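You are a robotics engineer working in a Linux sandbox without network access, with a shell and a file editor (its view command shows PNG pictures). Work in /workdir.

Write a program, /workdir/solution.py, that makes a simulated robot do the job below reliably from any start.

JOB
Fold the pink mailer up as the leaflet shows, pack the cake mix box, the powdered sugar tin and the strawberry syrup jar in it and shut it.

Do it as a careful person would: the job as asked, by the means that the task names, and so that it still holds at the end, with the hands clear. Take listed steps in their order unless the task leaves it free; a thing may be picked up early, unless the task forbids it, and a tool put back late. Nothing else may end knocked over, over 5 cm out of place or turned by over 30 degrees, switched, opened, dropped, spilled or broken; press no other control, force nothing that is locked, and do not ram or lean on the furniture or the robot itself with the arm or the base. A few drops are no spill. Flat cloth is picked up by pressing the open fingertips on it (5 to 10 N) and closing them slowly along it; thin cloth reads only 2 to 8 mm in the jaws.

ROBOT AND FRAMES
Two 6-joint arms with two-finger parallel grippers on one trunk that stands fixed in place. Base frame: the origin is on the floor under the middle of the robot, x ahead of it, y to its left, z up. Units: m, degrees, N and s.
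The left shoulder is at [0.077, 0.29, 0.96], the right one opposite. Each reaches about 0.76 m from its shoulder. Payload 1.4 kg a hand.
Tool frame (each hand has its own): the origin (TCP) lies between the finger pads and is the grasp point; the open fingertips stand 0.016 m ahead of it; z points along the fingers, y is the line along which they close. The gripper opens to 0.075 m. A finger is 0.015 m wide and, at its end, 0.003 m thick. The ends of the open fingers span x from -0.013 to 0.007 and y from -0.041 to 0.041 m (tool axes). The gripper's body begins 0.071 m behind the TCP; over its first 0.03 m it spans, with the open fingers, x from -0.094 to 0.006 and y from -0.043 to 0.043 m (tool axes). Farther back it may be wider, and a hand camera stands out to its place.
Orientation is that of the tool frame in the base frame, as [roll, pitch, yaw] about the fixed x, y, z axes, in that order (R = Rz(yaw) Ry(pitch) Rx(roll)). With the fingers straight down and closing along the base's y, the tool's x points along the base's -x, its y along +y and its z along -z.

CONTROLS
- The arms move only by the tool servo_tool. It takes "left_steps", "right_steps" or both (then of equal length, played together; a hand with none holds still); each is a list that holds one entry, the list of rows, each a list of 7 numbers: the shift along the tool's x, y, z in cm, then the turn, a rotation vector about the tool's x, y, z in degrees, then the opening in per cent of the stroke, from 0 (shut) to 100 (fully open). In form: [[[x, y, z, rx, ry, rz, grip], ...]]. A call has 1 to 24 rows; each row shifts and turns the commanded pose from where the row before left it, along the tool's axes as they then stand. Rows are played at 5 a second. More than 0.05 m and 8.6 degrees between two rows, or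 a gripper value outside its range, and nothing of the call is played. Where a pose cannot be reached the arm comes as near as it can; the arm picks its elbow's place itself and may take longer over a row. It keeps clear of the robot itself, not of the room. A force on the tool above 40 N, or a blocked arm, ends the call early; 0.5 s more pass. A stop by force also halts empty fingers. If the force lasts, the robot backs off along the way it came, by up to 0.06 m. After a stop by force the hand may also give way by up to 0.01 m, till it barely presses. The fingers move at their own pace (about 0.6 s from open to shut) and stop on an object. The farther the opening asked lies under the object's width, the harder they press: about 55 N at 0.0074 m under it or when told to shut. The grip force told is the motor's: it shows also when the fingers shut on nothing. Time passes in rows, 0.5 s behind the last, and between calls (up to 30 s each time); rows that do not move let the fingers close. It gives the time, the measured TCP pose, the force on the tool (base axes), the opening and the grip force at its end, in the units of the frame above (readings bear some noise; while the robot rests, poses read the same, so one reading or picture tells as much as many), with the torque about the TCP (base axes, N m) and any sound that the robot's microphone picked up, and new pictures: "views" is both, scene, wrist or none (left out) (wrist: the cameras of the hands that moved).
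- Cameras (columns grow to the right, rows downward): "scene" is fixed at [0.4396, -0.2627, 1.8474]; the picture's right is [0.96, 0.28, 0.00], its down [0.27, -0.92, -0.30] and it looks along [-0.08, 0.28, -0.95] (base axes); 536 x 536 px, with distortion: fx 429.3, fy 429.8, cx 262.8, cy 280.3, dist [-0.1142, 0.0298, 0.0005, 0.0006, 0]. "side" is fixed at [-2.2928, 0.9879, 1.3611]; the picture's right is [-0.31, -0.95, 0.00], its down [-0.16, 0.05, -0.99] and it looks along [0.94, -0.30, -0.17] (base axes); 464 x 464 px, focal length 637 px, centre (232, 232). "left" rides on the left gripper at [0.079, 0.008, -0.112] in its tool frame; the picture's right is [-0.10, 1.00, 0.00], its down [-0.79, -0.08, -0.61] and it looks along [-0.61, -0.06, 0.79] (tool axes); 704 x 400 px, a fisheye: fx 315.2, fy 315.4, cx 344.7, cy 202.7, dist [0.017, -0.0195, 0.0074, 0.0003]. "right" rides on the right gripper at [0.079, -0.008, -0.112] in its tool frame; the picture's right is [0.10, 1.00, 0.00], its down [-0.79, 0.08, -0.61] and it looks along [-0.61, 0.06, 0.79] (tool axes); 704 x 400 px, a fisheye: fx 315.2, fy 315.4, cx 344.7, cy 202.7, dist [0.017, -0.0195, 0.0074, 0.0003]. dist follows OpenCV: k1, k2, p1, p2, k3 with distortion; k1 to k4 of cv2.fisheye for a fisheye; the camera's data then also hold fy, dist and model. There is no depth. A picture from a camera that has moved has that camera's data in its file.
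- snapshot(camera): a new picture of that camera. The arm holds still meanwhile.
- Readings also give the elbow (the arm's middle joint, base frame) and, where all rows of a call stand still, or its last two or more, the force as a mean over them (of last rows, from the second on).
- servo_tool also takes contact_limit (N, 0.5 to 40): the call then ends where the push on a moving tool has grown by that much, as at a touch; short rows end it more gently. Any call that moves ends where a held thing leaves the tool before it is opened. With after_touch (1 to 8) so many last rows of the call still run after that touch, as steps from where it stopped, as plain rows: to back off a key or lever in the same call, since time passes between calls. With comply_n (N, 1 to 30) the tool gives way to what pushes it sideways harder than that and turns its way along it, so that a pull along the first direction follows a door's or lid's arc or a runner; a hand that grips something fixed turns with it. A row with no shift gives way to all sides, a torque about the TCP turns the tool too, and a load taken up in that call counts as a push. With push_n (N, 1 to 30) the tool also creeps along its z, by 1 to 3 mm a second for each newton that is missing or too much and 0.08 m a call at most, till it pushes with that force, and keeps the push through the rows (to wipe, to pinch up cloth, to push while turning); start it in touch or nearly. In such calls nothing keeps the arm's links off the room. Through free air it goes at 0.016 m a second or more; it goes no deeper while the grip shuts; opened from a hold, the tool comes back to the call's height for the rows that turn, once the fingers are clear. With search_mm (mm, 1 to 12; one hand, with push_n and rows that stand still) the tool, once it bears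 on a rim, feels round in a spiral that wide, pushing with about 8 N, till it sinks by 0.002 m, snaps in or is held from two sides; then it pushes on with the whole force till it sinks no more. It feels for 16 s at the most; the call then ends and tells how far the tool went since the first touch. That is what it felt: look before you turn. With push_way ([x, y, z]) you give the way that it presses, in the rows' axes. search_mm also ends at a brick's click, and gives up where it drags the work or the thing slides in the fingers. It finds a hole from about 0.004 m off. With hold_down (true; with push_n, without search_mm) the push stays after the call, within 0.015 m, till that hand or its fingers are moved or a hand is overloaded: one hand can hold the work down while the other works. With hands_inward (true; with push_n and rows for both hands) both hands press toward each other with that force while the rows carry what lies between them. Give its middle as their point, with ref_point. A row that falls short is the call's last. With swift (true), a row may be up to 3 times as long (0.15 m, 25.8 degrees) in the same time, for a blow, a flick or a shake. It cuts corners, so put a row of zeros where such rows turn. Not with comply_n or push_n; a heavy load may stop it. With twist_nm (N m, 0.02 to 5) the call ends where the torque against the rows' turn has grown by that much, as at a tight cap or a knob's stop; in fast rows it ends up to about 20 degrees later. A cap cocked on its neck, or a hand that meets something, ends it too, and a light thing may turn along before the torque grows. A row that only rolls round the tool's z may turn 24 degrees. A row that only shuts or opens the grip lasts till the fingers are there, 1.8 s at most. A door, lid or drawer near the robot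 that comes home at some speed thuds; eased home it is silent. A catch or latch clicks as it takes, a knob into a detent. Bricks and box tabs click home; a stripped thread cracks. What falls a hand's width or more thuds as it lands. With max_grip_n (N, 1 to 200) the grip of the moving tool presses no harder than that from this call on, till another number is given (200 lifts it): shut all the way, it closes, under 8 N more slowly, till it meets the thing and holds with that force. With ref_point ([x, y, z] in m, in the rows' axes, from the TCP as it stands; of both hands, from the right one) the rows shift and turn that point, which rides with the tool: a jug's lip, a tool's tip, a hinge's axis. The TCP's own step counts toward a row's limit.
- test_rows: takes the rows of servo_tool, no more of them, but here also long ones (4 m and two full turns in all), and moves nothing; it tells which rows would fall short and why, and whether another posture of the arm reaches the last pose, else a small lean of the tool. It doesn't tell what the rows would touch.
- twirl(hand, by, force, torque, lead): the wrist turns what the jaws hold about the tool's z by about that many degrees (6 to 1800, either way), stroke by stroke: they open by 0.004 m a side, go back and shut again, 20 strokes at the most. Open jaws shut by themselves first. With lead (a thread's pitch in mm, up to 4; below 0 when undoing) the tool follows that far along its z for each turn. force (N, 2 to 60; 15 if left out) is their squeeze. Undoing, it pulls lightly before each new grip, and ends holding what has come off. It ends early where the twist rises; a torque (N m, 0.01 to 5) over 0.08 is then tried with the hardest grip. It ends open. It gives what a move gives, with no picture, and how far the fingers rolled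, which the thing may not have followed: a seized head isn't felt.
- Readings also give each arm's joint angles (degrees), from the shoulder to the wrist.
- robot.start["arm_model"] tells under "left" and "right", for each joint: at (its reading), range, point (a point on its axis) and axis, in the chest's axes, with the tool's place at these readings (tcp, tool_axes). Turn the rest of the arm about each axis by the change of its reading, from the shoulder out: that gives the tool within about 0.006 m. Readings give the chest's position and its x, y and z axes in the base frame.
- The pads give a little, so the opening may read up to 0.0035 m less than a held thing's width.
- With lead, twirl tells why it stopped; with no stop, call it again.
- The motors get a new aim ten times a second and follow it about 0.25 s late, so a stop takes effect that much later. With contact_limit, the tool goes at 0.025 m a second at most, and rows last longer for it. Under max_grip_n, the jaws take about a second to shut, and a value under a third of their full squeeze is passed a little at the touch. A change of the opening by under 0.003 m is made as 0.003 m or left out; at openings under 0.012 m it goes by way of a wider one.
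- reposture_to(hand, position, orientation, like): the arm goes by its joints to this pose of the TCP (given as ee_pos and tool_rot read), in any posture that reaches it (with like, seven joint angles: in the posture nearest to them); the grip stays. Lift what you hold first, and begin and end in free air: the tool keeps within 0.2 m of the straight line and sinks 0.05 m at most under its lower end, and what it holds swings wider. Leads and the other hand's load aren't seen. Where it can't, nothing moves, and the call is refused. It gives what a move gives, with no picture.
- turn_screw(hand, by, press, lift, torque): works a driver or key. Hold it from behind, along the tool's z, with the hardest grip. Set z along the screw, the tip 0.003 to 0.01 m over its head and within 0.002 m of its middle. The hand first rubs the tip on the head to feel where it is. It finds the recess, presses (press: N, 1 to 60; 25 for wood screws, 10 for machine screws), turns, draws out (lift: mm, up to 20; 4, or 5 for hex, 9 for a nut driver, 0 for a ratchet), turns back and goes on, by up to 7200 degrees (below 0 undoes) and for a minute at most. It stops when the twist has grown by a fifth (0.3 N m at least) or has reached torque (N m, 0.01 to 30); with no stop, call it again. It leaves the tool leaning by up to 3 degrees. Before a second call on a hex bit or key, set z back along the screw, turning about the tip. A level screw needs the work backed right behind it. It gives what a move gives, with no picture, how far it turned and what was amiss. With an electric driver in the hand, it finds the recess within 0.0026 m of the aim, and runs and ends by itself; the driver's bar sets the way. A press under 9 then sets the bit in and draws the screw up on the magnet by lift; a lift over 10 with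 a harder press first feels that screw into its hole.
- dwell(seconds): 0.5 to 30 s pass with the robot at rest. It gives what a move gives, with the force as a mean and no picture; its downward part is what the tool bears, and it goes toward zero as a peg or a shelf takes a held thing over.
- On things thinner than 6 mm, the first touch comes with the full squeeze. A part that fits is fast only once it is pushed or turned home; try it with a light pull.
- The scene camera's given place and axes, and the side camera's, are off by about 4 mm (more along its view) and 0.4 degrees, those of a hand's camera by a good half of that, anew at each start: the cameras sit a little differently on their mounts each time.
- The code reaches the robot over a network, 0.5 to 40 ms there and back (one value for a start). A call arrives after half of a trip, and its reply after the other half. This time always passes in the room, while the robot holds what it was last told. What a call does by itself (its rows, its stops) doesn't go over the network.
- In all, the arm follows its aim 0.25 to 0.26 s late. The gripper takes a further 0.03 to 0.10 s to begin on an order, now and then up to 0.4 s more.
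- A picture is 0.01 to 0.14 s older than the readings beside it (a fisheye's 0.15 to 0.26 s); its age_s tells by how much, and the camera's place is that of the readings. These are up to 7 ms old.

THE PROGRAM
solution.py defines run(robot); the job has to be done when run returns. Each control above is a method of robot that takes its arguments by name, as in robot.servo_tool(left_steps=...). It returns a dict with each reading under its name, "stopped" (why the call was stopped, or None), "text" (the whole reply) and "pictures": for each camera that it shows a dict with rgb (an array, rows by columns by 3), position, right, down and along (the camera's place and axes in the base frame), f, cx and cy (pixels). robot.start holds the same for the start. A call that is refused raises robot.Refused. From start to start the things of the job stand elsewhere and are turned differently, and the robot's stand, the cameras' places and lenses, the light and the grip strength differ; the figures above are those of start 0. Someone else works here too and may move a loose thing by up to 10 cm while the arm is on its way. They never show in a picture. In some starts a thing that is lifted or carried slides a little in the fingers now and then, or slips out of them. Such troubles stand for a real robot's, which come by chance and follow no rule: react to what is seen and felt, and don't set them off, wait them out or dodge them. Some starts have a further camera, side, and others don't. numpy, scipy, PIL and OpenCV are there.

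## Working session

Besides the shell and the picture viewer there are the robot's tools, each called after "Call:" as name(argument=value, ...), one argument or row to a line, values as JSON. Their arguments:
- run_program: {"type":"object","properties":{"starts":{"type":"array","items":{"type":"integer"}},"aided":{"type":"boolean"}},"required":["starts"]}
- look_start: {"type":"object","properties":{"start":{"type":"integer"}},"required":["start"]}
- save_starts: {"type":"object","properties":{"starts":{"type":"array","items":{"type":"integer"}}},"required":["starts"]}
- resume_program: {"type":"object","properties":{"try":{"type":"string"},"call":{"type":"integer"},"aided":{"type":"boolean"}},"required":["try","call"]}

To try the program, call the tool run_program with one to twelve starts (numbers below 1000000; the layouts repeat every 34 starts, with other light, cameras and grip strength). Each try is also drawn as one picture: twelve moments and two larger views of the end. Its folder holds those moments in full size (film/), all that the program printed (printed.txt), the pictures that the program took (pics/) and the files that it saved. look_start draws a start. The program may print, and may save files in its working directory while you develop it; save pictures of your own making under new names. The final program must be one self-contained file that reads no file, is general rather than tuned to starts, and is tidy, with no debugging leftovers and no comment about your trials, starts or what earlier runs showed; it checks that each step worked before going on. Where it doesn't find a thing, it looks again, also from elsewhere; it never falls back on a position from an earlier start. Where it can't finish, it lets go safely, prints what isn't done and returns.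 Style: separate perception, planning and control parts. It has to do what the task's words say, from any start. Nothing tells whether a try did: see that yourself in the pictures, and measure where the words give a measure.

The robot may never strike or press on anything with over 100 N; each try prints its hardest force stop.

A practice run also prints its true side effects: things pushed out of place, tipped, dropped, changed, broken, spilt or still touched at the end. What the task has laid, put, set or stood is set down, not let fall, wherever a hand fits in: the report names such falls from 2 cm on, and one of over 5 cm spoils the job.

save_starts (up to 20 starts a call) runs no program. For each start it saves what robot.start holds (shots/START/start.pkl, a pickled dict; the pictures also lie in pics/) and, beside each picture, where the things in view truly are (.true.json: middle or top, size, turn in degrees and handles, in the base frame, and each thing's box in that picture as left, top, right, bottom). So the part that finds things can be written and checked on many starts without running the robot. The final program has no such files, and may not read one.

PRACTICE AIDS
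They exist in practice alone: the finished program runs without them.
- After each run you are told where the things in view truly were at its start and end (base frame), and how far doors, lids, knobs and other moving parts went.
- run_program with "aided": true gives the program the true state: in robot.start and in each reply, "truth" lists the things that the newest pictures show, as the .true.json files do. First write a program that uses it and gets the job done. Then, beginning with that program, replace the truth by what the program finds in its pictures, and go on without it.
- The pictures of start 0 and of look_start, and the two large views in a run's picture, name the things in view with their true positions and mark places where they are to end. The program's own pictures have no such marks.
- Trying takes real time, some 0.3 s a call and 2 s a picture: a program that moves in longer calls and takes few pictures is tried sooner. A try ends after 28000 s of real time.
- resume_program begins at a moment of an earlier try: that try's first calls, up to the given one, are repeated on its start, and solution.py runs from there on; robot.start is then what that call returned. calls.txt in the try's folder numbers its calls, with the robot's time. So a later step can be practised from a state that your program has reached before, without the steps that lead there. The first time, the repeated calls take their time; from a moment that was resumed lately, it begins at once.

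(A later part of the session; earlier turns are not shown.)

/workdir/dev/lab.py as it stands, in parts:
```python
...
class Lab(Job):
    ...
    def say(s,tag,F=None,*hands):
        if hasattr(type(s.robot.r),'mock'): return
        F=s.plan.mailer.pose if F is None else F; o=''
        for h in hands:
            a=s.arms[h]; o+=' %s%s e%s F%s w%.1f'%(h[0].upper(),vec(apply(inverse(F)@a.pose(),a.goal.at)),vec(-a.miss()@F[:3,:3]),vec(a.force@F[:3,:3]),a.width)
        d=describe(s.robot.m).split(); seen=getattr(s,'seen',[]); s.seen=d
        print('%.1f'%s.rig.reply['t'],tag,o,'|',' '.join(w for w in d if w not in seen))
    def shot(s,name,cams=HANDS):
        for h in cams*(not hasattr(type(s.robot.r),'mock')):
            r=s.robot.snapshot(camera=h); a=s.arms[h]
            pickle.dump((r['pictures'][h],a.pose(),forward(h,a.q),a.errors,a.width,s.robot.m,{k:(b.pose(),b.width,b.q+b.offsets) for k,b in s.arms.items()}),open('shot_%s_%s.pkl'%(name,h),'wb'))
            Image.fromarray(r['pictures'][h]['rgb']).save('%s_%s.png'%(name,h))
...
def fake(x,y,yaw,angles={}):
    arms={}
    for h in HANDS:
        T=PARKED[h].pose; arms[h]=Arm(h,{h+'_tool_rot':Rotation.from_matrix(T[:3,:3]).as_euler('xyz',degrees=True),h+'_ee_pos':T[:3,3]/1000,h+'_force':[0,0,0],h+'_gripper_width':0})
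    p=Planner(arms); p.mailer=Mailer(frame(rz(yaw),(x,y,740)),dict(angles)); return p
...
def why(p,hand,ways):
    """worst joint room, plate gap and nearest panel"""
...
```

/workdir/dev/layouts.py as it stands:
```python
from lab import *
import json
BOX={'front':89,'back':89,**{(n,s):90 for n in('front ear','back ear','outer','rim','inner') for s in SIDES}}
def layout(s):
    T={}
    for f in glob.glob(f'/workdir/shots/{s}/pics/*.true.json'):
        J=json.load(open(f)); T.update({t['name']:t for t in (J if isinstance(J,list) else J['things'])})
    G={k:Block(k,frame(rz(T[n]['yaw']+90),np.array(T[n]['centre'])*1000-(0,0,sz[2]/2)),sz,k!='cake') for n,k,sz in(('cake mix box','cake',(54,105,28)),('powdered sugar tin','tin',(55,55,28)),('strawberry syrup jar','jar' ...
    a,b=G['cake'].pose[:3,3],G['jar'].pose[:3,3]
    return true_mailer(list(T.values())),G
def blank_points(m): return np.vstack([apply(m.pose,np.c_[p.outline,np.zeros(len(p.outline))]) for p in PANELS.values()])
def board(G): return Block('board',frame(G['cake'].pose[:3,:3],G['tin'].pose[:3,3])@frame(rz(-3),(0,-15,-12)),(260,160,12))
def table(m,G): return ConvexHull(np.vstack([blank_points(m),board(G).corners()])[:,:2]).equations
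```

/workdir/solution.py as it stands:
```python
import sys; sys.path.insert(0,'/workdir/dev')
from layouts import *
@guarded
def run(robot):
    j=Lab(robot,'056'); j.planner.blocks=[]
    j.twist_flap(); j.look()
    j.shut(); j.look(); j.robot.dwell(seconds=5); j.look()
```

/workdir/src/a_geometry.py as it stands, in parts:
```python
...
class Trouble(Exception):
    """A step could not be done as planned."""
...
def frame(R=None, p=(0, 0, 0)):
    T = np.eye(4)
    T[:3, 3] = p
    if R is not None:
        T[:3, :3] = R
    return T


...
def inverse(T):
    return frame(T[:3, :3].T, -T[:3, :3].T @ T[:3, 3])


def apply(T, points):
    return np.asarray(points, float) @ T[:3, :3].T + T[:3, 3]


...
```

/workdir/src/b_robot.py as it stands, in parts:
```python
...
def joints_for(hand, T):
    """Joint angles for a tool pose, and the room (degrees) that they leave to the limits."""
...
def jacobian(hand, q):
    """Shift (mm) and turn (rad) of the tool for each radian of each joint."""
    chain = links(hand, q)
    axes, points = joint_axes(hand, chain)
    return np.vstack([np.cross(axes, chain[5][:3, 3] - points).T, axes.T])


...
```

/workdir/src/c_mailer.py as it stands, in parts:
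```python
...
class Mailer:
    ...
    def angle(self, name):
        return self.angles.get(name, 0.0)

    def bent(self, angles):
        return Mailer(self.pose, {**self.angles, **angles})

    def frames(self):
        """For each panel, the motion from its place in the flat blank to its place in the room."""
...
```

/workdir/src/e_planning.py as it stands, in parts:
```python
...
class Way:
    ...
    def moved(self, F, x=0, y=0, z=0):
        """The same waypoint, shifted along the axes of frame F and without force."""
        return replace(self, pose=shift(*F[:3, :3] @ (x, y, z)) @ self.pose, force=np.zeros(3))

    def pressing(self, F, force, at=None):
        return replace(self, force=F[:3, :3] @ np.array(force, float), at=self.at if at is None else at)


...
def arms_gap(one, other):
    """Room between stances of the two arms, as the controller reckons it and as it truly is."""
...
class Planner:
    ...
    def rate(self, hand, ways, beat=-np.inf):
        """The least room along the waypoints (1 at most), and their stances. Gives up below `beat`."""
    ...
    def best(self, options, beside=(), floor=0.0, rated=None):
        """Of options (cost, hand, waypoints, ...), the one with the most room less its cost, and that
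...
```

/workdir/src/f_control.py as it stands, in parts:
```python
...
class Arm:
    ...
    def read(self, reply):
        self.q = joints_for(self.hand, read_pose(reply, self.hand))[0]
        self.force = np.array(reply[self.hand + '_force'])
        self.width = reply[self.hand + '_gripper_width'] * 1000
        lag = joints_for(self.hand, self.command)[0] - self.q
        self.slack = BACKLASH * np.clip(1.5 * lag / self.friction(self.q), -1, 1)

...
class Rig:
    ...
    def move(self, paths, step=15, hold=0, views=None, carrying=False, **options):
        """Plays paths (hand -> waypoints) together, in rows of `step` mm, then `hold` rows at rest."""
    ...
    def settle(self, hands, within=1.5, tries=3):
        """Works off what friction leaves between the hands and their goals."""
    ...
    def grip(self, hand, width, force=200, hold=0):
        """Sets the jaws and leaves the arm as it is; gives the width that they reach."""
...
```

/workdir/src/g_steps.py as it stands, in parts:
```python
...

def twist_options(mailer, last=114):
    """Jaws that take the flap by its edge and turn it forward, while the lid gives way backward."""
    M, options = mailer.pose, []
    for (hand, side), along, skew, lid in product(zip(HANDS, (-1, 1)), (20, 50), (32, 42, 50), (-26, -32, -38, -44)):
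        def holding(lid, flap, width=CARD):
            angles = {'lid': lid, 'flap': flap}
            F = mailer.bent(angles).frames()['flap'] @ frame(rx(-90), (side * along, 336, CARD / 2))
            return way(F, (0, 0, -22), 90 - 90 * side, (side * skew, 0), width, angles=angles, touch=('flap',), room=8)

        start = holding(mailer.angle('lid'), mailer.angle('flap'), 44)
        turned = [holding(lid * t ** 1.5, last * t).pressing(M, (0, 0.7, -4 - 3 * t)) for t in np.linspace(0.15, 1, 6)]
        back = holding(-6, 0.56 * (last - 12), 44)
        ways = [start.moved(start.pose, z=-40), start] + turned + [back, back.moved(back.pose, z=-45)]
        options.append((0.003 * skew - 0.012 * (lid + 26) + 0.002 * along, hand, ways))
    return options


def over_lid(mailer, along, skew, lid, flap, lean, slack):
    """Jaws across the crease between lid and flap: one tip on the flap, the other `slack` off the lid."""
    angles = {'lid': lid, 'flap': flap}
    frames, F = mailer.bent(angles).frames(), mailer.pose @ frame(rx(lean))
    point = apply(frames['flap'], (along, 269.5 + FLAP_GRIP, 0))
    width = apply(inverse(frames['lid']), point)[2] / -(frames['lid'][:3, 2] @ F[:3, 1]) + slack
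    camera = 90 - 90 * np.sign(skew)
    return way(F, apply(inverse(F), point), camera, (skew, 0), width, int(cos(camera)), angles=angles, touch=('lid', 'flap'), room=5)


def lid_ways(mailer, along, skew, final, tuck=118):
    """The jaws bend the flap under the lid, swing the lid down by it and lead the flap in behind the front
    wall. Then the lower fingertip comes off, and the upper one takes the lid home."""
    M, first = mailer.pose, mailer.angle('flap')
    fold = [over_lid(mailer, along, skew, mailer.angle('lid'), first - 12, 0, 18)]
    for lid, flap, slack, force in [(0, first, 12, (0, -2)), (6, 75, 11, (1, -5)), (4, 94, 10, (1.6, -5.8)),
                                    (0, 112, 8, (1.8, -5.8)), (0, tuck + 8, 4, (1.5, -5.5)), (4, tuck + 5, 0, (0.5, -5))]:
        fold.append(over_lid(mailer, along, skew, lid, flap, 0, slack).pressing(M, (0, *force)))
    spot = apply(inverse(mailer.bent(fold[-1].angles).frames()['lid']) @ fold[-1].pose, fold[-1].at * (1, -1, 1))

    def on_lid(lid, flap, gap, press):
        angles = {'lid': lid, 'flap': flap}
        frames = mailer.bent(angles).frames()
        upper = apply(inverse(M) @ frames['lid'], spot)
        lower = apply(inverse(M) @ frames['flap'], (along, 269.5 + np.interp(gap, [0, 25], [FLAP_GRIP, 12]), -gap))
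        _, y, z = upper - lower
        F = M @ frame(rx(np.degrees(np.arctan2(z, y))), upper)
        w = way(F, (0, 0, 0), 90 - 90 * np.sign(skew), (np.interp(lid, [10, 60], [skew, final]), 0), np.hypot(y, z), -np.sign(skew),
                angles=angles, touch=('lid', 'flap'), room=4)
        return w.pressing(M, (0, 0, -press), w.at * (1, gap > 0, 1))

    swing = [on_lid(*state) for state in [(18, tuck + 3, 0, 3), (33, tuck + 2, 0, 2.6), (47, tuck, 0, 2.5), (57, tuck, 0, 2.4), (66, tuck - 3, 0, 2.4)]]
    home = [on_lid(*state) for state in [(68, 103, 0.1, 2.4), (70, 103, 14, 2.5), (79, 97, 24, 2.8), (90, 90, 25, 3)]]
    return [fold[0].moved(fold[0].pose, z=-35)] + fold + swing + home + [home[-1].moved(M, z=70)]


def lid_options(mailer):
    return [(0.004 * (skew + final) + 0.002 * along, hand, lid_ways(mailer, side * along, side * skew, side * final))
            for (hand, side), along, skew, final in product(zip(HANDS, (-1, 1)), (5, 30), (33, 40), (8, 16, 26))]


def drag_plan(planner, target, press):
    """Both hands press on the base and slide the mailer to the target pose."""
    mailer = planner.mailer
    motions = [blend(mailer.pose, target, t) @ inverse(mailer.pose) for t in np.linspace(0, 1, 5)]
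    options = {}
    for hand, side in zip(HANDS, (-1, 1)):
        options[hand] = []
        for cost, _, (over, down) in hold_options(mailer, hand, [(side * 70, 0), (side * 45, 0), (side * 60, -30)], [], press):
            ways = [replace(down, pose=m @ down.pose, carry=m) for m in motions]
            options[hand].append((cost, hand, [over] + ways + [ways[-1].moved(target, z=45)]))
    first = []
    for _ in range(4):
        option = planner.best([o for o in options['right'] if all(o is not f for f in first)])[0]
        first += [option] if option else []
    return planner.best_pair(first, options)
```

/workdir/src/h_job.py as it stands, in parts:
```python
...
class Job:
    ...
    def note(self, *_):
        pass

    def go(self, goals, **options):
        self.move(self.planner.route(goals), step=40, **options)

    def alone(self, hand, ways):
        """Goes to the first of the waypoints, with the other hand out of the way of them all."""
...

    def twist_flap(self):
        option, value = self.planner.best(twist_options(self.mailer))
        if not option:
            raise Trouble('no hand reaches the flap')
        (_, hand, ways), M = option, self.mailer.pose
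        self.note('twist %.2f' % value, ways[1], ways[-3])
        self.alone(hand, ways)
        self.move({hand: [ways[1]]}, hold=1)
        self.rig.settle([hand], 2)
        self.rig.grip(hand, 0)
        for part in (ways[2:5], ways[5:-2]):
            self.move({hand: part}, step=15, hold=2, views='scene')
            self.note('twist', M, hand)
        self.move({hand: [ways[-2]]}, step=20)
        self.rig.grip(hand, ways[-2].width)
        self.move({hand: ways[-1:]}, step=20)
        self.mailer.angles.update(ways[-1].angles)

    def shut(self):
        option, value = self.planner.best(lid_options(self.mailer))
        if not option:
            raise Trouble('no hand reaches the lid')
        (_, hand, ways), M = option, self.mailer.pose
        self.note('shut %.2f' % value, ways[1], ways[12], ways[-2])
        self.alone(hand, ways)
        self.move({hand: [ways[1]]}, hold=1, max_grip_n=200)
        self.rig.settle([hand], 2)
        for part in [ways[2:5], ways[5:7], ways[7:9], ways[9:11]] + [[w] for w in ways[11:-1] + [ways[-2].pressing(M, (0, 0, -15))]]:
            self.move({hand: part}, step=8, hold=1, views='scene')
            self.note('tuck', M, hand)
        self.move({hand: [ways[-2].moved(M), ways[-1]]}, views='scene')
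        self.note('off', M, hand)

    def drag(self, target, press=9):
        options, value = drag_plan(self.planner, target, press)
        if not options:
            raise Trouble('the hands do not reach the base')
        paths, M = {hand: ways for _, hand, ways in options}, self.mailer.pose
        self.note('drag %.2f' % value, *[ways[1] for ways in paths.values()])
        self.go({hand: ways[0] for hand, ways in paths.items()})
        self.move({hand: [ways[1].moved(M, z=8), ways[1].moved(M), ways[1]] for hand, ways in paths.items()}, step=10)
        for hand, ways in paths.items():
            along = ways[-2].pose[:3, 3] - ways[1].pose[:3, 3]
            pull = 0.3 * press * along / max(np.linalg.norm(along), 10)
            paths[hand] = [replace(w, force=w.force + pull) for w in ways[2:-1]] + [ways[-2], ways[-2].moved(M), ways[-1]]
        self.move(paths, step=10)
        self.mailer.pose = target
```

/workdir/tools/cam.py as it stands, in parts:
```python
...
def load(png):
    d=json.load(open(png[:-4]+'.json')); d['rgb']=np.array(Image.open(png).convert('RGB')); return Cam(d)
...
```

```bash
cd /workdir
python3 - <<'E'
s=open('/workdir/src/g_steps.py').read()
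i=s.index('def twist_options'); k=s.index('def over_lid')
new='''def twist_options(mailer, hand, last):
    """Jaws that take the flap by its edge and turn it forward, while the lid stays where it is."""
    M, side, options = mailer.pose, 1 - 2 * (hand == 'left'), []
    for along, skew in product((50, 65, 35), (32, 42, 50)):
        def holding(lid, flap, width=CARD):
            angles = {'lid': lid, 'flap': flap}
            F = mailer.bent(angles).frames()['flap'] @ frame(rx(-90), (side * along, 336, CARD / 2))
            return way(F, (0, 0, -22), 90 - 90 * side, (side * skew, 0), width, angles=angles, touch=('flap',), room=8)

        start = holding(mailer.angle('lid'), mailer.angle('flap'), 44)
        turned = [holding(3, a).pressing(M, (0, 1, -4)) for a in np.linspace(12, last, 6)]
        free = holding(5, last, 30)
        options.append((0.003 * skew + 0.002 * abs(along - 50), hand, [start.moved(start.pose, z=-40), start] + turned + [free, free.moved(free.pose, z=-55)]))
    return options


'''
s=s[:i]+new+s[k:]
i=s.index('def lid_ways'); k=s.index('    spot = apply(inverse(mailer.bent(fold')
new='''def lid_ways(mailer, first, along, skew, final, tuck=118):
    """The jaws bend the flap under the lid, swing the lid down by it and lead the flap in behind the front
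    wall. Then the lower fingertip comes off, and the upper one takes the lid home."""
    M = mailer.pose
    fold = [over_lid(mailer, along, skew, 3, first, 0, 12).moved(M, z=14)]
    for lid, flap, slack, force in [(4, first + 3, 12, (1, -5)), (6, 96, 10, (1.5, -5.5)), (4, 112, 8, (1.7, -5.5)),
                                    (2, tuck + 6, 4, (1.3, -4.5)), (5, tuck + 5, 0, (0.5, -3))]:
        fold.append(over_lid(mailer, along, skew, lid, flap, 0, slack).pressing(M, (0, *force)))
'''
s=s[:i]+new+s[k:]
i=s.index('def lid_options'); k=s.index('def drag_plan')
new='''def lid_plan(planner):
    """One hand turns the flap level, and the other one takes it over from there."""
    mailer, plans = planner.mailer, []
    for (hand, side), last in product(zip(HANDS, (-1, 1)), (80, 70)):
        shut, value = planner.best([(0.004 * (skew + final) + 0.002 * along, hand, lid_ways(mailer, last, side * along, side * skew, side * final))
                                    for along, skew, final in product((15, 30), (26, 33, 40), (8, 16, 26))])
        if shut:
            beside = planner.rate(hand, shut[2][:3])[1]
            options = twist_options(mailer, OTHER[hand], last)
            twist, own = planner.best([o for o in options if arms_gap(planner.rate(o[1], o[2][-3:])[1], beside) > 0.5])
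            if twist:
                plans.append((min(value, own) - 0.02 * (80 - last), twist, shut))
    return max(plans, key=lambda p: p[0], default=(0, None, None))


'''
s=s[:i]+new+s[k:]
s=s.replace("[(18, tuck + 3, 0, 3), (33, tuck + 2, 0, 2.6), (47, tuck, 0, 2.5), (57, tuck, 0, 2.4), (66, tuck - 3, 0, 2.4)]","[(18, tuck + 3, 0, 2.5), (33, tuck + 2, 0, 2.6), (47, tuck, 0, 2.8), (57, tuck, 0, 3), (68, tuck - 3, 0, 3)]").replace("[(68, 103, 0.1, 2.4), (70, 103, 14, 2.5), (79, 97, 24, 2.8), (90, 90, 25, 3)]","[(71, 103, 0.1, 3), (73, 101, 14, 3), (81, 96, 24, 3.5), (90, 90, 25, 4)]")
open('/workdir/src/g_steps.py','w').write(s)
s=open('/workdir/src/h_job.py').read()
i=s.index('    def twist_flap'); k=s.index('    def drag')
new='''    def shut(self):
        value, twist, shut = lid_plan(self.planner)
        if not twist:
            raise Trouble('the hands do not reach the flap')
        (_, other, turning), (_, hand, ways), M = twist, shut, self.mailer.pose
        self.note('shut %.2f' % value, turning[1], ways[1], ways[11], ways[-2])
        self.alone(other, turning)
        self.move({other: [turning[1]]}, hold=1)
        self.rig.settle([other], 2)
        self.rig.grip(other, 0)
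        self.move({other: turning[2:-2]}, step=15, hold=2, views='scene')
        self.note('twist', M, other)
        self.mailer.angles.update(turning[-3].angles)
        self.go({hand: ways[0]})
        self.move({hand: [ways[1]]}, hold=1, max_grip_n=200)
        self.rig.settle([hand], 2)
        self.move({hand: [ways[2]], other: [turning[-3].moved(M)]}, step=6, hold=1, views='scene')
        self.note('over', M, hand, other)
        self.rig.grip(other, turning[-2].width)
        self.move({other: turning[-1:]}, step=20, views='scene')
        self.note('alone', M, hand, other)
        self.go({other: PARKED[other]})
        for part in [ways[3:5], ways[5:7], ways[7:9]] + [[w] for w in ways[9:-1] + [ways[-2].pressing(M, (0, 0, -15))]]:
            self.move({hand: part}, step=8, hold=1, views='scene')
            self.note('tuck', M, hand)
        self.move({hand: [ways[-2].moved(M), ways[-1]]}, views='scene')
        self.note('off', M, hand)

'''
s=s[:i]+new+s[k:]
open('/workdir/src/h_job.py','w').write(s)
E
cat > /tmp/u.py <<'E'
import sys; sys.path.insert(0,'/workdir/dev')
from layouts import *
for pose in ((403,105,-88),(380,100,-90),(430,150,-80),(400,0,-90),(400,60,-90),(430,60,-90),(430,100,-90),(460,100,-90),(400,100,-75),(400,100,-100),(400,180,-75),(400,-60,-90)):
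  p=fake(*pose,{**BOX,('wing',1):91,('wing',-1):91,'lid':0,'flap':0})
  t=time.time(); v,a,b=lid_plan(p); print(pose,'%.2f'%v,'%.1fs'%(time.time()-t),*([a[1],a[2][-3].angles,why(p,a[1],a[2]),'|',why(p,b[1],b[2])] if a else []))
E
python3 /tmp/u.py
sed -i '/twist_flap/d' solution.py; python3 tools/dry.py 622.2 | tail
```

```text
(403, 105, -88) 0.30 1.5s right {'lid': 3, 'flap': np.float64(80.0)} 8[ 10r.wi:[3,34,-28]] | 0[j3=82/r6 ] 11[ 9fr:[3,-25,8]] 12[ 2fr:[-9,-25,16]]
(380, 100, -90) 0.30 1.7s right {'lid': 3, 'flap': np.float64(80.0)}  | 11[ 9fr:[3,-25,8]] 12[ 2fr:[-9,-25,16]]
(430, 150, -80) 0.00 1.1s
(400, 0, -90) 0.27 1.8s right {'lid': 3, 'flap': np.float64(80.0)} 9[j3=-85/r3 ] | 11[ 9fr:[3,-25,8]] 12[ 2fr:[-9,-25,16]]
(400, 60, -90) 0.30 1.7s right {'lid': 3, 'flap': np.float64(80.0)}  | 0[j3=82/r6 ] 11[ 9fr:[3,-25,8]] 12[ 2fr:[-9,-25,16]]
(430, 60, -90) 0.27 1.2s right {'lid': 3, 'flap': np.float64(80.0)} 8[ 10r.wi:[3,34,-28]] 9[j3=-81/r7 ] | 0[j3=83/r5 ] 11[ 9fr:[3,-25,8]] 12[ 2fr:[-9,-25,16]]
(430, 100, -90) 0.27 0.8s right {'lid': 3, 'flap': np.float64(80.0)} 0[j3=75/r6 ] 8[ 9r.wi:[3,28,-18]] | 0[j3=84/r4 ] 11[ 9fr:[3,-25,8]] 12[ 2fr:[-9,-25,16]]
(460, 100, -90) 0.00 0.4s
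(400, 100, -75) 0.00 1.2s
(400, 100, -100) 0.00 0.9s
(400, 180, -75) 0.00 1.0s
(400, -60, -90) 0.30 1.7s left {'lid': 3, 'flap': np.float64(80.0)}  | 0[j3=82/r6 ] 11[ 9fr:[3,25,8]] 12[ 2fr:[-9,25,16]]
         ~^^^^^^^
  File "/workdir/solution.py", line 6, in run
    j.shut(); j.look(); j.robot.dwell(seconds=5); j.look()
                        ~~~~~~~~~~~~~^^^^^^^^^^^
  File "/workdir/dev/lab.py", line 32, in f
    r=getattr(s.r,k)(**a); s.n+=k not in('snapshot','test_rows'); s.note(r) if k!='test_rows' else 0
      ~~~~~~~^^^^^^^
AttributeError: 'Mock' object has no attribute 'dwell'

t 673.4000000000001
```

```bash
cd /workdir; sed -i 's/\[(71, 103, 0.1, 3), (73, 101, 14, 3)/[(70, 105, 4, 3), (73, 101, 14, 3)/' src/g_steps.py; python3 /tmp/u.py | head -2
```

```text
(403, 105, -88) 0.81 0.8s right {'lid': 3, 'flap': np.float64(80.0)} 8[ 10r.wi:[3,34,-28]] | 11[ 9fr:[3,-25,8]] 12[ 6fr:[3,-24,16]]
(380, 100, -90) 0.83 0.8s right {'lid': 3, 'flap': np.float64(80.0)}  | 11[ 9fr:[3,-25,8]] 12[ 6fr:[3,-24,16]]
```

Call:
resume_program(
  try="064_start16",
  call=389,
  aided=true,
)

```text
start 16: the program ran to its end; ended at 688 s after 32 calls; force stops 0; side effects: none; picture: runs/065_start16/film.png
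truly, at the start (base frame, m): pink mailer middle [0.349, 0.125, 0.741], turned -63.0 degrees; cake mix box middle [0.541, -0.138, 0.766], turned 56.0 degrees; pink mailer inside top [0.353, 0.127, 0.743], turned -63.0 degrees; powdered sugar tin middle [0.604, -0.204, 0.766], turned 41.0 degrees; strawberry syrup jar middle [0.688, -0.231, 0.773], turned 53.0 degrees; pink mailer front wall middle [0.258, 0.078, 0.741], turned to 0.0 degrees (shut 90.0, open 0.0); pink mailer left outer wall middle [0.283, 0.254, 0.741], turned to 0.0 degrees (shut 90.0, open 0.0); pink mailer left front ear middle [0.197, 0.199, 0.741], turned to -0.0 degrees (shut 90.0, open 0.0); pink mailer back wall middle [0.441, 0.172, 0.741], turned to -0.0 degrees (shut 90.0, open 0.0); pink mailer right front ear middle [0.321, -0.042, 0.741], turned to -0.0 degrees (shut 90.0, open 0.0); pink mailer right outer wall middle [0.416, -0.004, 0.741], turned to 0.0 degrees (shut 90.0, open 0.0); pink mailer left wall top middle [0.265, 0.289, 0.741], turned to 0.0 degrees (shut 90.0, open 0.0); pink mailer left back ear middle [0.378, 0.292, 0.741], turned to 0.0 degrees (shut 90.0, open 0.0); pink mailer right wall top middle [0.434, -0.039, 0.741], turned to 0.0 degrees (shut 90.0, open 0.0); pink mailer right back ear middle [0.502, 0.052, 0.741], turned to 0.0 degrees (shut 90.0, open 0.0); pink mailer left inner wall middle [0.247, 0.324, 0.741], turned to 0.0 degrees (shut 90.0, open 0.0)
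truly, at the end (base frame, m): pink mailer middle [0.436, 0.102, 0.741], turned -93.0 degrees; cake mix box middle [0.435, 0.131, 0.757], turned -1.0 degrees; pink mailer inside top [0.44, 0.102, 0.743], turned -93.0 degrees; powdered sugar tin middle [0.455, 0.059, 0.757], turned 95.0 degrees; strawberry syrup jar middle [0.398, 0.061, 0.764], turned 80.0 degrees; pink mailer tuck flap middle [0.399, 0.104, 0.919], turned to 63.7 degrees (shut 90.0, open 0.0); pink mailer front wall middle [0.37, 0.106, 0.778], turned to 89.7 degrees (shut 90.0, open 0.0); pink mailer lid middle [0.467, 0.101, 0.869], turned to 32.7 degrees (shut 90.0, open 0.0); pink mailer left lid wing middle [0.448, 0.199, 0.855], turned to 90.8 degrees (shut 90.0, open 0.0); pink mailer left wall top middle [0.441, 0.208, 0.815], turned to 88.5 degrees (shut 90.0, open 0.0); pink mailer left front ear middle [0.405, 0.209, 0.777], turned to 89.6 degrees (shut 90.0, open 0.0); pink mailer right lid wing middle [0.439, 0.005, 0.855], turned to 88.6 degrees (shut 90.0, open 0.0); pink mailer left inner wall middle [0.441, 0.204, 0.779], turned to 90.9 degrees (shut 90.0, open 0.0); pink mailer left outer wall middle [0.441, 0.211, 0.778], turned to 89.6 degrees (shut 90.0, open 0.0); pink mailer right wall top middle [0.431, -0.003, 0.815], turned to 89.9 degrees (shut 90.0, open 0.0); pink mailer right front ear middle [0.395, -0.001, 0.777], turned to 89.6 degrees (shut 90.0, open 0.0)
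truly, parts that move: pink mailer front wall turns from 90 (shut) to 0 (open) degrees: 0 at the start, 0 to 89.7 on the way, 89.7 at the end; pink mailer left outer wall turns from 90 (shut) to 0 (open) degrees: 0 at the start, 0 to 89.6 on the way, 89.6 at the end; pink mailer left front ear turns from 90 (shut) to 0 (open) degrees: -0 at the start, -0 to 89.6 on the way, 89.6 at the end; pink mailer back wall turns from 90 (shut) to 0 (open) degrees: -0 at the start, -0 to 90.5 on the way, 90.4 at the end; pink mailer right front ear turns from 90 (shut) to 0 (open) degrees: -0 at the start, -0 to 89.6 on the way, 89.6 at the end; pink mailer right outer wall turns from 90 (shut) to 0 (open) degrees: 0 at the start, 0 to 89.6 on the way, 89.6 at the end; pink mailer left wall top turns from 90 (shut) to 0 (open) degrees: 0 at the start, 0 to 88.8 on the way, 88.5 at the end; pink mailer left back ear turns from 90 (shut) to 0 (open) degrees: 0 at the start, 0 to 0 on the way, 0 at the end
```

```bash
/workdir/tools/log
```

```text
resume 622.3 /st_622.2.pkl
  look M(403,105,-88.2) fr=90 l.ou=90 l.frea=90 ba=89 r.frea=90 r.ou=90 l.ri=89 l.baea=90 r.ri=90 r.baea=90 l.in=91 r.in=89 l.wi=91 r.wi=89
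shut 0.81 [ 35  75 249] cam-3 lean[50  2] || [-15  22 226] cam180 lean[-33   0] || [-15 -41 101] cam173 lean[ -9 -56] || [-15 -39  78] cam178 lean[ -8 -14]
641.5 twist  R(35,20,210) e(0,1,0) F(1,0,5) w2.0 | M(404,105,-88.3) fl=82
649.6 over  L(-18,22,216) e(-3,2,7) F(-1,1,8) w53.6 R(36,21,211) e(1,2,1) F(0,0,0) w2.0 | 
651.8 alone  L(-18,20,213) e(-3,0,4) F(0,0,4) w53.6 R(73,-21,211) e(-5,0,-1) F(-1,1,-1) w30.0 | li=2 fl=85
661.0 tuck  L(-19,43,200) e(-4,20,12) F(-2,-1,10) w48.4 | M(404,105,-88.4) ba=88 li=-5 fl=106
662.2 tuck  L(-17,48,203) e(-2,23,22) F(-3,2,9) w37.6 | li=-4 fl=105
665.4 tuck  L(-16,17,192) e(-1,21,34) F(-1,0,9) w37.2 | ba=90 li=15 fl=109
667.3 tuck  L(-15,-1,179) e(0,22,41) F(-2,-4,12) w37.6 | li=25 fl=113
669.0 tuck  L(-20,-42,112) e(-5,-9,-9) F(0,-1,2) w37.2 | M(431,104,-92.9) li=65 fl=69
670.6 tuck  L(-21,-49,91) e(-6,-8,-10) F(-1,-1,1) w40.0 | M(432,104,-93.1) li=70 fl=72
672.5 tuck  L(-20,-41,105) e(-5,-10,-9) F(2,0,-1) w43.2 | M(433,104,-92.7) l.ri=88 li=68 fl=71
675.1 tuck  L(-19,-44,101) e(-4,-11,-8) F(-1,-2,1) w43.2 | li=67 fl=72
677.1 tuck  L(-20,-50,87) e(-5,-13,-7) F(-1,-3,2) w49.2 | M(434,104,-93.4) li=69 fl=73
678.4 tuck  L(-24,-53,69) e(-9,-15,-9) F(0,-1,2) w52.0 | M(434,104,-93.2) li=70 fl=80
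680.0 tuck  L(-35,-74,49) e(-20,-35,-29) F(0,-1,1) w52.0 | M(434,104,-93.6) r.in=90 li=51 fl=76
682.5 off  L(-14,-38,152) e(1,1,5) F(0,0,-2) w52.0 | M(436,103,-92.7) li=33 fl=64
  look
  look
```

```bash
cd /workdir; ls runs/065_start16/pics | head -40; cat tools/crop.py tools/mont.py; tail -32 runs/065_start16/calls.txt | cut -c1-100
```

```text
437_scene.json
437_scene.png
438_scene.json
438_scene.png
446_scene.json
446_scene.png
450_scene.json
450_scene.png
452_scene.json
452_scene.png
455_scene.json
455_scene.png
456_scene.json
456_scene.png
457_scene.json
457_scene.png
458_scene.json
458_scene.png
459_scene.json
459_scene.png
460_scene.json
460_scene.png
461_scene.json
461_scene.png
462_scene.json
462_scene.png
463_scene.json
463_scene.png
464_scene.json
464_scene.png
465_scene.json
465_scene.png
466_scene.json
466_scene.png
467_scene.json
467_scene.png
469_scene.json
469_scene.png
import sys
from PIL import Image, ImageDraw
out,cols,sc=sys.argv[1],int(sys.argv[2]),float(sys.argv[3]); box=tuple(map(int,sys.argv[4].split(','))); fs=sys.argv[5:]
w,h=int((box[2]-box[0])*sc),int((box[3]-box[1])*sc)
M=Image.new('RGB',(w*cols,h*((len(fs)+cols-1)//cols)))
for k,f in enumerate(fs):
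    i=Image.open(f).convert('RGB').crop(box).resize((w,h),Image.BICUBIC); ImageDraw.Draw(i).text((3,3),f.split('/')[-1][:-4],fill=(255,255,0)); M.paste(i,(k%cols*w,k//cols*h))
M.save(out)
import sys
from PIL import Image, ImageDraw
def mont(files,out,cols,scale=1.0,labels=None):
    ims=[Image.open(f).convert('RGB') for f in files]
    w=int(max(i.width for i in ims)*scale);h=int(max(i.height for i in ims)*scale)
    rows=(len(ims)+cols-1)//cols
    M=Image.new('RGB',(w*cols,h*rows))
    for k,i in enumerate(ims):
        i=i.resize((int(i.width*scale),int(i.height*scale)),Image.LANCZOS)
        d=ImageDraw.Draw(i); d.text((3,3),labels[k] if labels else files[k][-28:],fill=(255,255,0))
        M.paste(i,((k%cols)*w,(k//cols)*h))
    M.save(out)
if __name__=='__main__':
    mont(sys.argv[4:],sys.argv[1],int(sys.argv[2]),float(sys.argv[3]))
390 622.3 s snapshot
391 628.7 s servo_tool
392 631.5 s servo_tool
393 632.8 s servo_tool
394 633.7 s servo_tool
395 634.7 s servo_tool
396 635.6 s servo_tool
397 636.7 s servo_tool
398 641.5 s servo_tool
399 646.0 s servo_tool
400 647.4 s servo_tool
401 648.3 s servo_tool
402 649.6 s servo_tool
403 650.6 s servo_tool
404 651.8 s servo_tool
405 657.3 s servo_tool
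406 659.7 s servo_tool
407 661.0 s servo_tool
408 662.2 s servo_tool
409 665.4 s servo_tool
410 667.3 s servo_tool
411 669.0 s servo_tool
412 670.6 s servo_tool
413 672.5 s servo_tool
414 675.1 s servo_tool
415 677.1 s servo_tool
416 678.4 s servo_tool
417 680.0 s servo_tool
418 682.5 s servo_tool
419 682.5 s snapshot
420 688.1 s dwell
421 688.1 s snapshot
```

```bash
cd /workdir/runs/065_start16/pics; python3 /workdir/tools/crop.py /workdir/v/a.png 3 2.2 150,100,380,330 450_scene.png 452_scene.png 455_scene.png 456_scene.png 457_scene.png 458_scene.png
```

```text
(no output)
```

View /workdir/v/a.png

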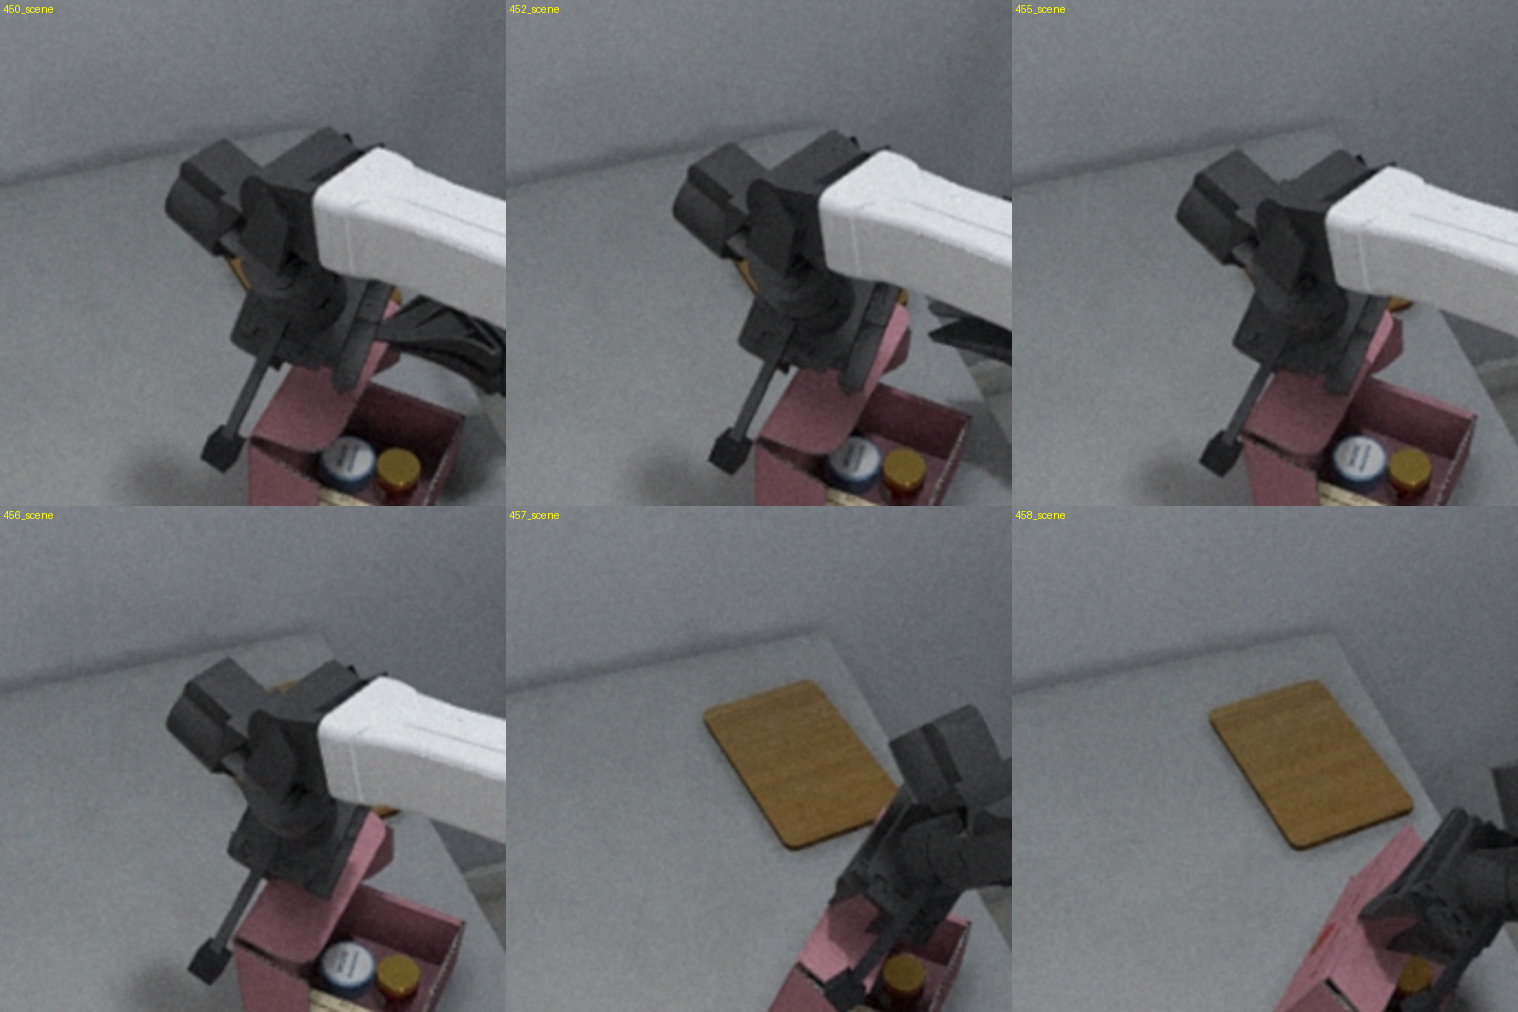

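```bash
cd /workdir; cat > tools/wrench.py <<'E'
"""wrench.py RUN HAND t...: force that the joint lags stand for, in mailer axes"""
import sys; sys.path.insert(0,'/workdir/dev')
from lab import *
import lab; sys.modules['__main__'].__dict__.update(lab.__dict__)
run,h=sys.argv[1:3]
for t in sys.argv[3:]:
    f=min(glob.glob('/workdir/runs/%s_*/st_*.pkl'%run),key=lambda f:abs(float(f.split('st_')[-1][:-4])-float(t)))
    arms,m,n,_=pickle.load(open(f,'rb')); a=arms[h]; lag=joints_for(h,a.command)[0]-a.q-SAG
    J=jacobian(h,a.q+a.offsets); r=a.pose()[:3,:3]@a.goal.at; Jp=J[:3]+np.cross(J[3:].T,r).T
    w=1/(FRICTION*STIFFNESS); F=np.linalg.lstsq(Jp.T*w[:,None],lag*STIFFNESS*w,rcond=None)[0]
    C=m.pose[:3,:3].T@Jp@np.diag(1/STIFFNESS)@Jp.T@m.pose[:3,:3]
    print(t,'lag',np.degrees(lag).round(2),'sense',a.sense.round(0),'trim',np.degrees(a.trim),'F',F@m.pose[:3,:3],'ff',a.goal.force@m.pose[:3,:3],'res',np.degrees(lag-Jp.T@F/STIFFNESS),'C',C[1,1].round(1),C[1,2].round(1),C[2,2].round(1))
E
python3 tools/wrench.py 065 left 649.6 651.8 661 662.2 665.4 667.3; python3 tools/wrench.py 064 left 657 658.4 661.1 664.6; grep -c . runs/065*/printed.txt
```

```text
649.6 lag [-0.5  0.8  2.6 -3.2  2.2 -0.2] sense [-1. -1.  1. -1.  1. -1.] trim [-0.2  0.   0.3 -0.4  0.   0. ] F [ 2.   1.5 -8.5] ff [-0.  1. -5.] res [-0.2 -1.5  1.3 -0.9  0.3 -1. ] C 7.3 0.6 3.1
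651.8 lag [-0.4  0.8  2.  -3.   2.2 -0.3] sense [-1. -1.  1. -1.  1. -1.] trim [-0.2  0.   0.3 -0.4  0.   0. ] F [ 1.5  1.5 -7.1] ff [-0.  1. -5.] res [-0.2 -1.2  1.  -0.7  0.4 -1. ] C 7.3 0.6 3.1
661 lag [-0.1  4.4  2.2 -0.4  1.3  0.5] sense [ 0.  1.  1. -1.  1.  0.] trim [ 0.   0.   0.3 -0.4  0.   0. ] F [  3.4   1.3 -13.5] ff [-0.   1.7 -5.5] res [ 0.7  0.6 -0.2  0.1 -0.7 -0.1] C 7.5 1.4 3.4
662.2 lag [-0.8  1.5  3.2  0.7  0.4 -1.2] sense [-1. -1.  1. -1.  1. -1.] trim [ 0.   0.   0.3 -0.4  0.   0. ] F [ 3.  -0.3 -9.6] ff [-0.   0.5 -3. ] res [ 0.1 -1.2  1.3 -0.9  0.  -1.1] C 7.4 1.6 3.6
665.4 lag [-1.   2.5  3.2  2.3 -1.4 -2.4] sense [-1. -1.  1. -1.  1. -1.] trim [ 0.   0.   0.3 -0.4  0.   0. ] F [  3.3   4.6 -12.2] ff [ 0.   0.  -2.6] res [-0.8 -0.6  1.  -1.   0.8 -1.7] C 5.4 4.2 5.8
667.3 lag [-0.5  3.4  2.8  3.7 -4.5 -2.8] sense [-1. -1.  1. -1.  1. -1.] trim [ 0.   0.   0.3 -0.4  0.   0. ] F [  3.2   6.8 -13.6] ff [ 0.   0.  -2.8] res [-0.6  0.2  0.7 -1.   0.7 -1.6] C 3.4 3.8 6.2
657 lag [-0.2  2.5  2.2 -3.3  2.7  0.4] sense [-0.  1.  1. -1.  1. -0.] trim [0. 0. 0. 0. 0. 0.] F [  3.3   2.  -10.8] ff [-0.   1.6 -5.8] res [ 0.4 -0.4  0.6 -0.4 -0.3 -0.6] C 7.2 0.7 3.4
658.4 lag [ 0.2  1.9  1.7 -2.9  2.4  0.9] sense [ 1.  1.  1. -1.  0.  1.] trim [0. 0. 0. 0. 0. 0.] F [ 1.9  2.  -8.1] ff [-0.   1.5 -5.5] res [ 0.4 -0.3  0.6 -0.3 -0.4  0.1] C 7.3 1.0 3.5
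661.1 lag [-0.9 -1.   1.6 -1.1  0.8 -1.1] sense [-1. -1.  1. -1.  1. -1.] trim [0. 0. 0. 0. 0. 0.] F [ 0.8  0.5 -2.2] ff [ 0.  0. -3.] res [-0.7 -1.5  1.3 -1.   0.8 -1.1] C 7.4 2.9 4.0
664.6 lag [-0.6  2.   1.9 -1.4 -1.  -0.9] sense [-1.  1.  1. -1.  1. -1.] trim [0. 0. 0. 0. 0. 0.] F [ 2.4  6.7 -9.7] ff [ 0.   0.  -2.5] res [-1.   0.1  1.1 -1.3  1.  -0.7] C 4.2 3.8 5.1
0
```

```bash
cd /workdir; cat > solution.py <<'E'
import sys; sys.path.insert(0,'/workdir/dev')
from layouts import *
@guarded
def run(robot):
    j=Lab(robot,'065'); j.planner.blocks=[]
    j.shot('a',('left',))
    M=j.mailer.pose
    w=way(M,(150,50,200),90,(75,0))
    j.go({'right':w},hold=2); j.shot('a',('right',)); j.say('x',M,'left','right')
    for t in j.robot.last['truth']: print(t['name'][12:],np.array(apply(inverse(M),np.array(t['centre'])*1000)),t.get('size'),t.get('now'))
E
cat > /tmp/u.py <<'E'
import sys; sys.path.insert(0,'/workdir/dev')
from layouts import *
p=fake(403,105,-88,{**BOX,('wing',1):91,('wing',-1):91,'lid':0,'flap':100})
for cam in (90,-90,0,180):
  for lean in (50,62,75):
    w=way(p.mailer.pose,(150,50,200),cam,(lean,0)); print(cam,lean,p.rate('right',[w])[0])
E
python3 /tmp/u.py
```

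```text
90 50 -5.474875468795761
90 62 -5.2189041023349665
90 75 -3.8352106025408284
-90 50 1.0
-90 62 1.0
-90 75 1.0
0 50 1.0
0 62 1.0
0 75 1.0
180 50 1.0
180 62 1.0
180 75 -0.005041961827410185
```

```bash
cd /workdir; sed -i 's/w=way(M,(150,50,200),90,(75,0))/w=way(M,(125,60,175),180,(62,0),60)/' solution.py
```

```text
(no output)
```

Call:
resume_program(
  try="065_start16",
  call=407,
  aided=true,
)

```text
start 16: the program ran to its end; ended at 666 s after 4 calls; force stops 0; side effects: kit box lid is still touched; kit box flap is still touched; picture: runs/066_start16/film.png
truly, at the start (base frame, m): pink mailer middle [0.349, 0.125, 0.741], turned -63.0 degrees; cake mix box middle [0.541, -0.138, 0.766], turned 56.0 degrees; pink mailer inside top [0.353, 0.127, 0.743], turned -63.0 degrees; powdered sugar tin middle [0.604, -0.204, 0.766], turned 41.0 degrees; strawberry syrup jar middle [0.688, -0.231, 0.773], turned 53.0 degrees; pink mailer front wall middle [0.258, 0.078, 0.741], turned to 0.0 degrees (shut 90.0, open 0.0); pink mailer left outer wall middle [0.283, 0.254, 0.741], turned to 0.0 degrees (shut 90.0, open 0.0); pink mailer left front ear middle [0.197, 0.199, 0.741], turned to -0.0 degrees (shut 90.0, open 0.0); pink mailer back wall middle [0.441, 0.172, 0.741], turned to -0.0 degrees (shut 90.0, open 0.0); pink mailer right front ear middle [0.321, -0.042, 0.741], turned to -0.0 degrees (shut 90.0, open 0.0); pink mailer right outer wall middle [0.416, -0.004, 0.741], turned to 0.0 degrees (shut 90.0, open 0.0); pink mailer left wall top middle [0.265, 0.289, 0.741], turned to 0.0 degrees (shut 90.0, open 0.0); pink mailer left back ear middle [0.378, 0.292, 0.741], turned to 0.0 degrees (shut 90.0, open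 0.0); pink mailer right wall top middle [0.434, -0.039, 0.741], turned to 0.0 degrees (shut 90.0, open 0.0); pink mailer right back ear middle [0.502, 0.052, 0.741], turned to 0.0 degrees (shut 90.0, open 0.0); pink mailer left inner wall middle [0.247, 0.324, 0.741], turned to 0.0 degrees (shut 90.0, open 0.0)
truly, at the end (base frame, m): pink mailer middle [0.404, 0.105, 0.742], turned -88.0 degrees; cake mix box middle [0.41, 0.132, 0.758], turned 3.0 degrees; pink mailer inside top [0.408, 0.105, 0.744], turned -88.0 degrees; powdered sugar tin middle [0.432, 0.063, 0.757], turned 100.0 degrees; strawberry syrup jar middle [0.38, 0.06, 0.766], turned 84.0 degrees; pink mailer tuck flap middle [0.461, 0.107, 0.938], turned to 107.4 degrees (shut 90.0, open 0.0); pink mailer right lid wing middle [0.46, 0.009, 0.884], turned to 88.6 degrees (shut 90.0, open 0.0); pink mailer lid middle [0.484, 0.107, 0.879], turned to -5.7 degrees (shut 90.0, open 0.0); pink mailer left lid wing middle [0.454, 0.203, 0.883], turned to 90.9 degrees (shut 90.0, open 0.0); pink mailer right wall top middle [0.408, 0.0, 0.815], turned to 90.1 degrees (shut 90.0, open 0.0); pink mailer right outer wall middle [0.407, -0.003, 0.779], turned to 89.6 degrees (shut 90.0, open 0.0); pink mailer right inner wall middle [0.407, 0.004, 0.779], turned to 89.3 degrees (shut 90.0, open 0.0); pink mailer left wall top middle [0.402, 0.21, 0.815], turned to 88.8 degrees (shut 90.0, open 0.0); pink mailer back wall middle [0.472, 0.107, 0.778], turned to 87.6 degrees (shut 90.0, open 0.0); pink mailer left back ear middle [0.439, 0.211, 0.778], turned to 89.6 degrees (shut 90.0, open 0.0); pink mailer left inner wall middle [0.401, 0.207, 0.779], turned to 90.7 degrees (shut 90.0, open 0.0)
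truly, parts that move: pink mailer front wall turns from 90 (shut) to 0 (open) degrees: 0 at the start, 0 to 89.7 on the way, 89.7 at the end; pink mailer left outer wall turns from 90 (shut) to 0 (open) degrees: 0 at the start, 0 to 89.6 on the way, 89.6 at the end; pink mailer left front ear turns from 90 (shut) to 0 (open) degrees: -0 at the start, -0 to 89.6 on the way, 89.6 at the end; pink mailer back wall turns from 90 (shut) to 0 (open) degrees: -0 at the start, -0 to 89.3 on the way, 87.6 at the end; pink mailer right front ear turns from 90 (shut) to 0 (open) degrees: -0 at the start, -0 to 89.6 on the way, 89.6 at the end; pink mailer right outer wall turns from 90 (shut) to 0 (open) degrees: 0 at the start, 0 to 89.6 on the way, 89.6 at the end; pink mailer left wall top turns from 90 (shut) to 0 (open) degrees: 0 at the start, 0 to 88.8 on the way, 88.8 at the end; pink mailer left back ear turns from 90 (shut) to 0 (open) degrees: 0 at the start, 0 to 89.6 on the way, 89.6 at the end
```

```bash
cd /workdir; tools/log; python3 tools/mont.py v/a.png 2 1.1 runs/066*/a_left.png runs/066*/a_right.png
```

```text
resume 661.0 /st_661.0.pkl
  look M(404,105,-88.4) fr=90 l.ou=90 l.frea=90 ba=88 r.frea=90 r.ou=90 l.ri=89 l.baea=90 r.ri=90 r.baea=90 l.in=91 r.in=89 l.wi=91 li=-5 r.wi=89 fl=106
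665.7 x  L(-19,46,199) e(-4,23,11) F(-2,-2,9) w48.4 R(120,58,173) e(-5,-2,-2) F(0,-2,0) w60.0 | M(404,105,-88.3) li=-6 fl=107
 [0.2 0.3 2. ] [0.216, 0.133, 0.003] None
 [-26.6   7.   18. ] [0.105, 0.054, 0.028] None
Traceback (most recent call last):
  File "/workdir/dev/lab.py", line 97, in run
    try: f(robot)
         ~^^^^^^^
  File "solution.py", line 10, in run
    for t in j.robot.last['truth']: print(t['name'][12:],np.array(apply(inverse(M),np.array(t['centre'])*1000)),t.get('size'),t.get('now'))
                                                                                            ~^^^^^^^^^^
KeyError: 'centre'
```

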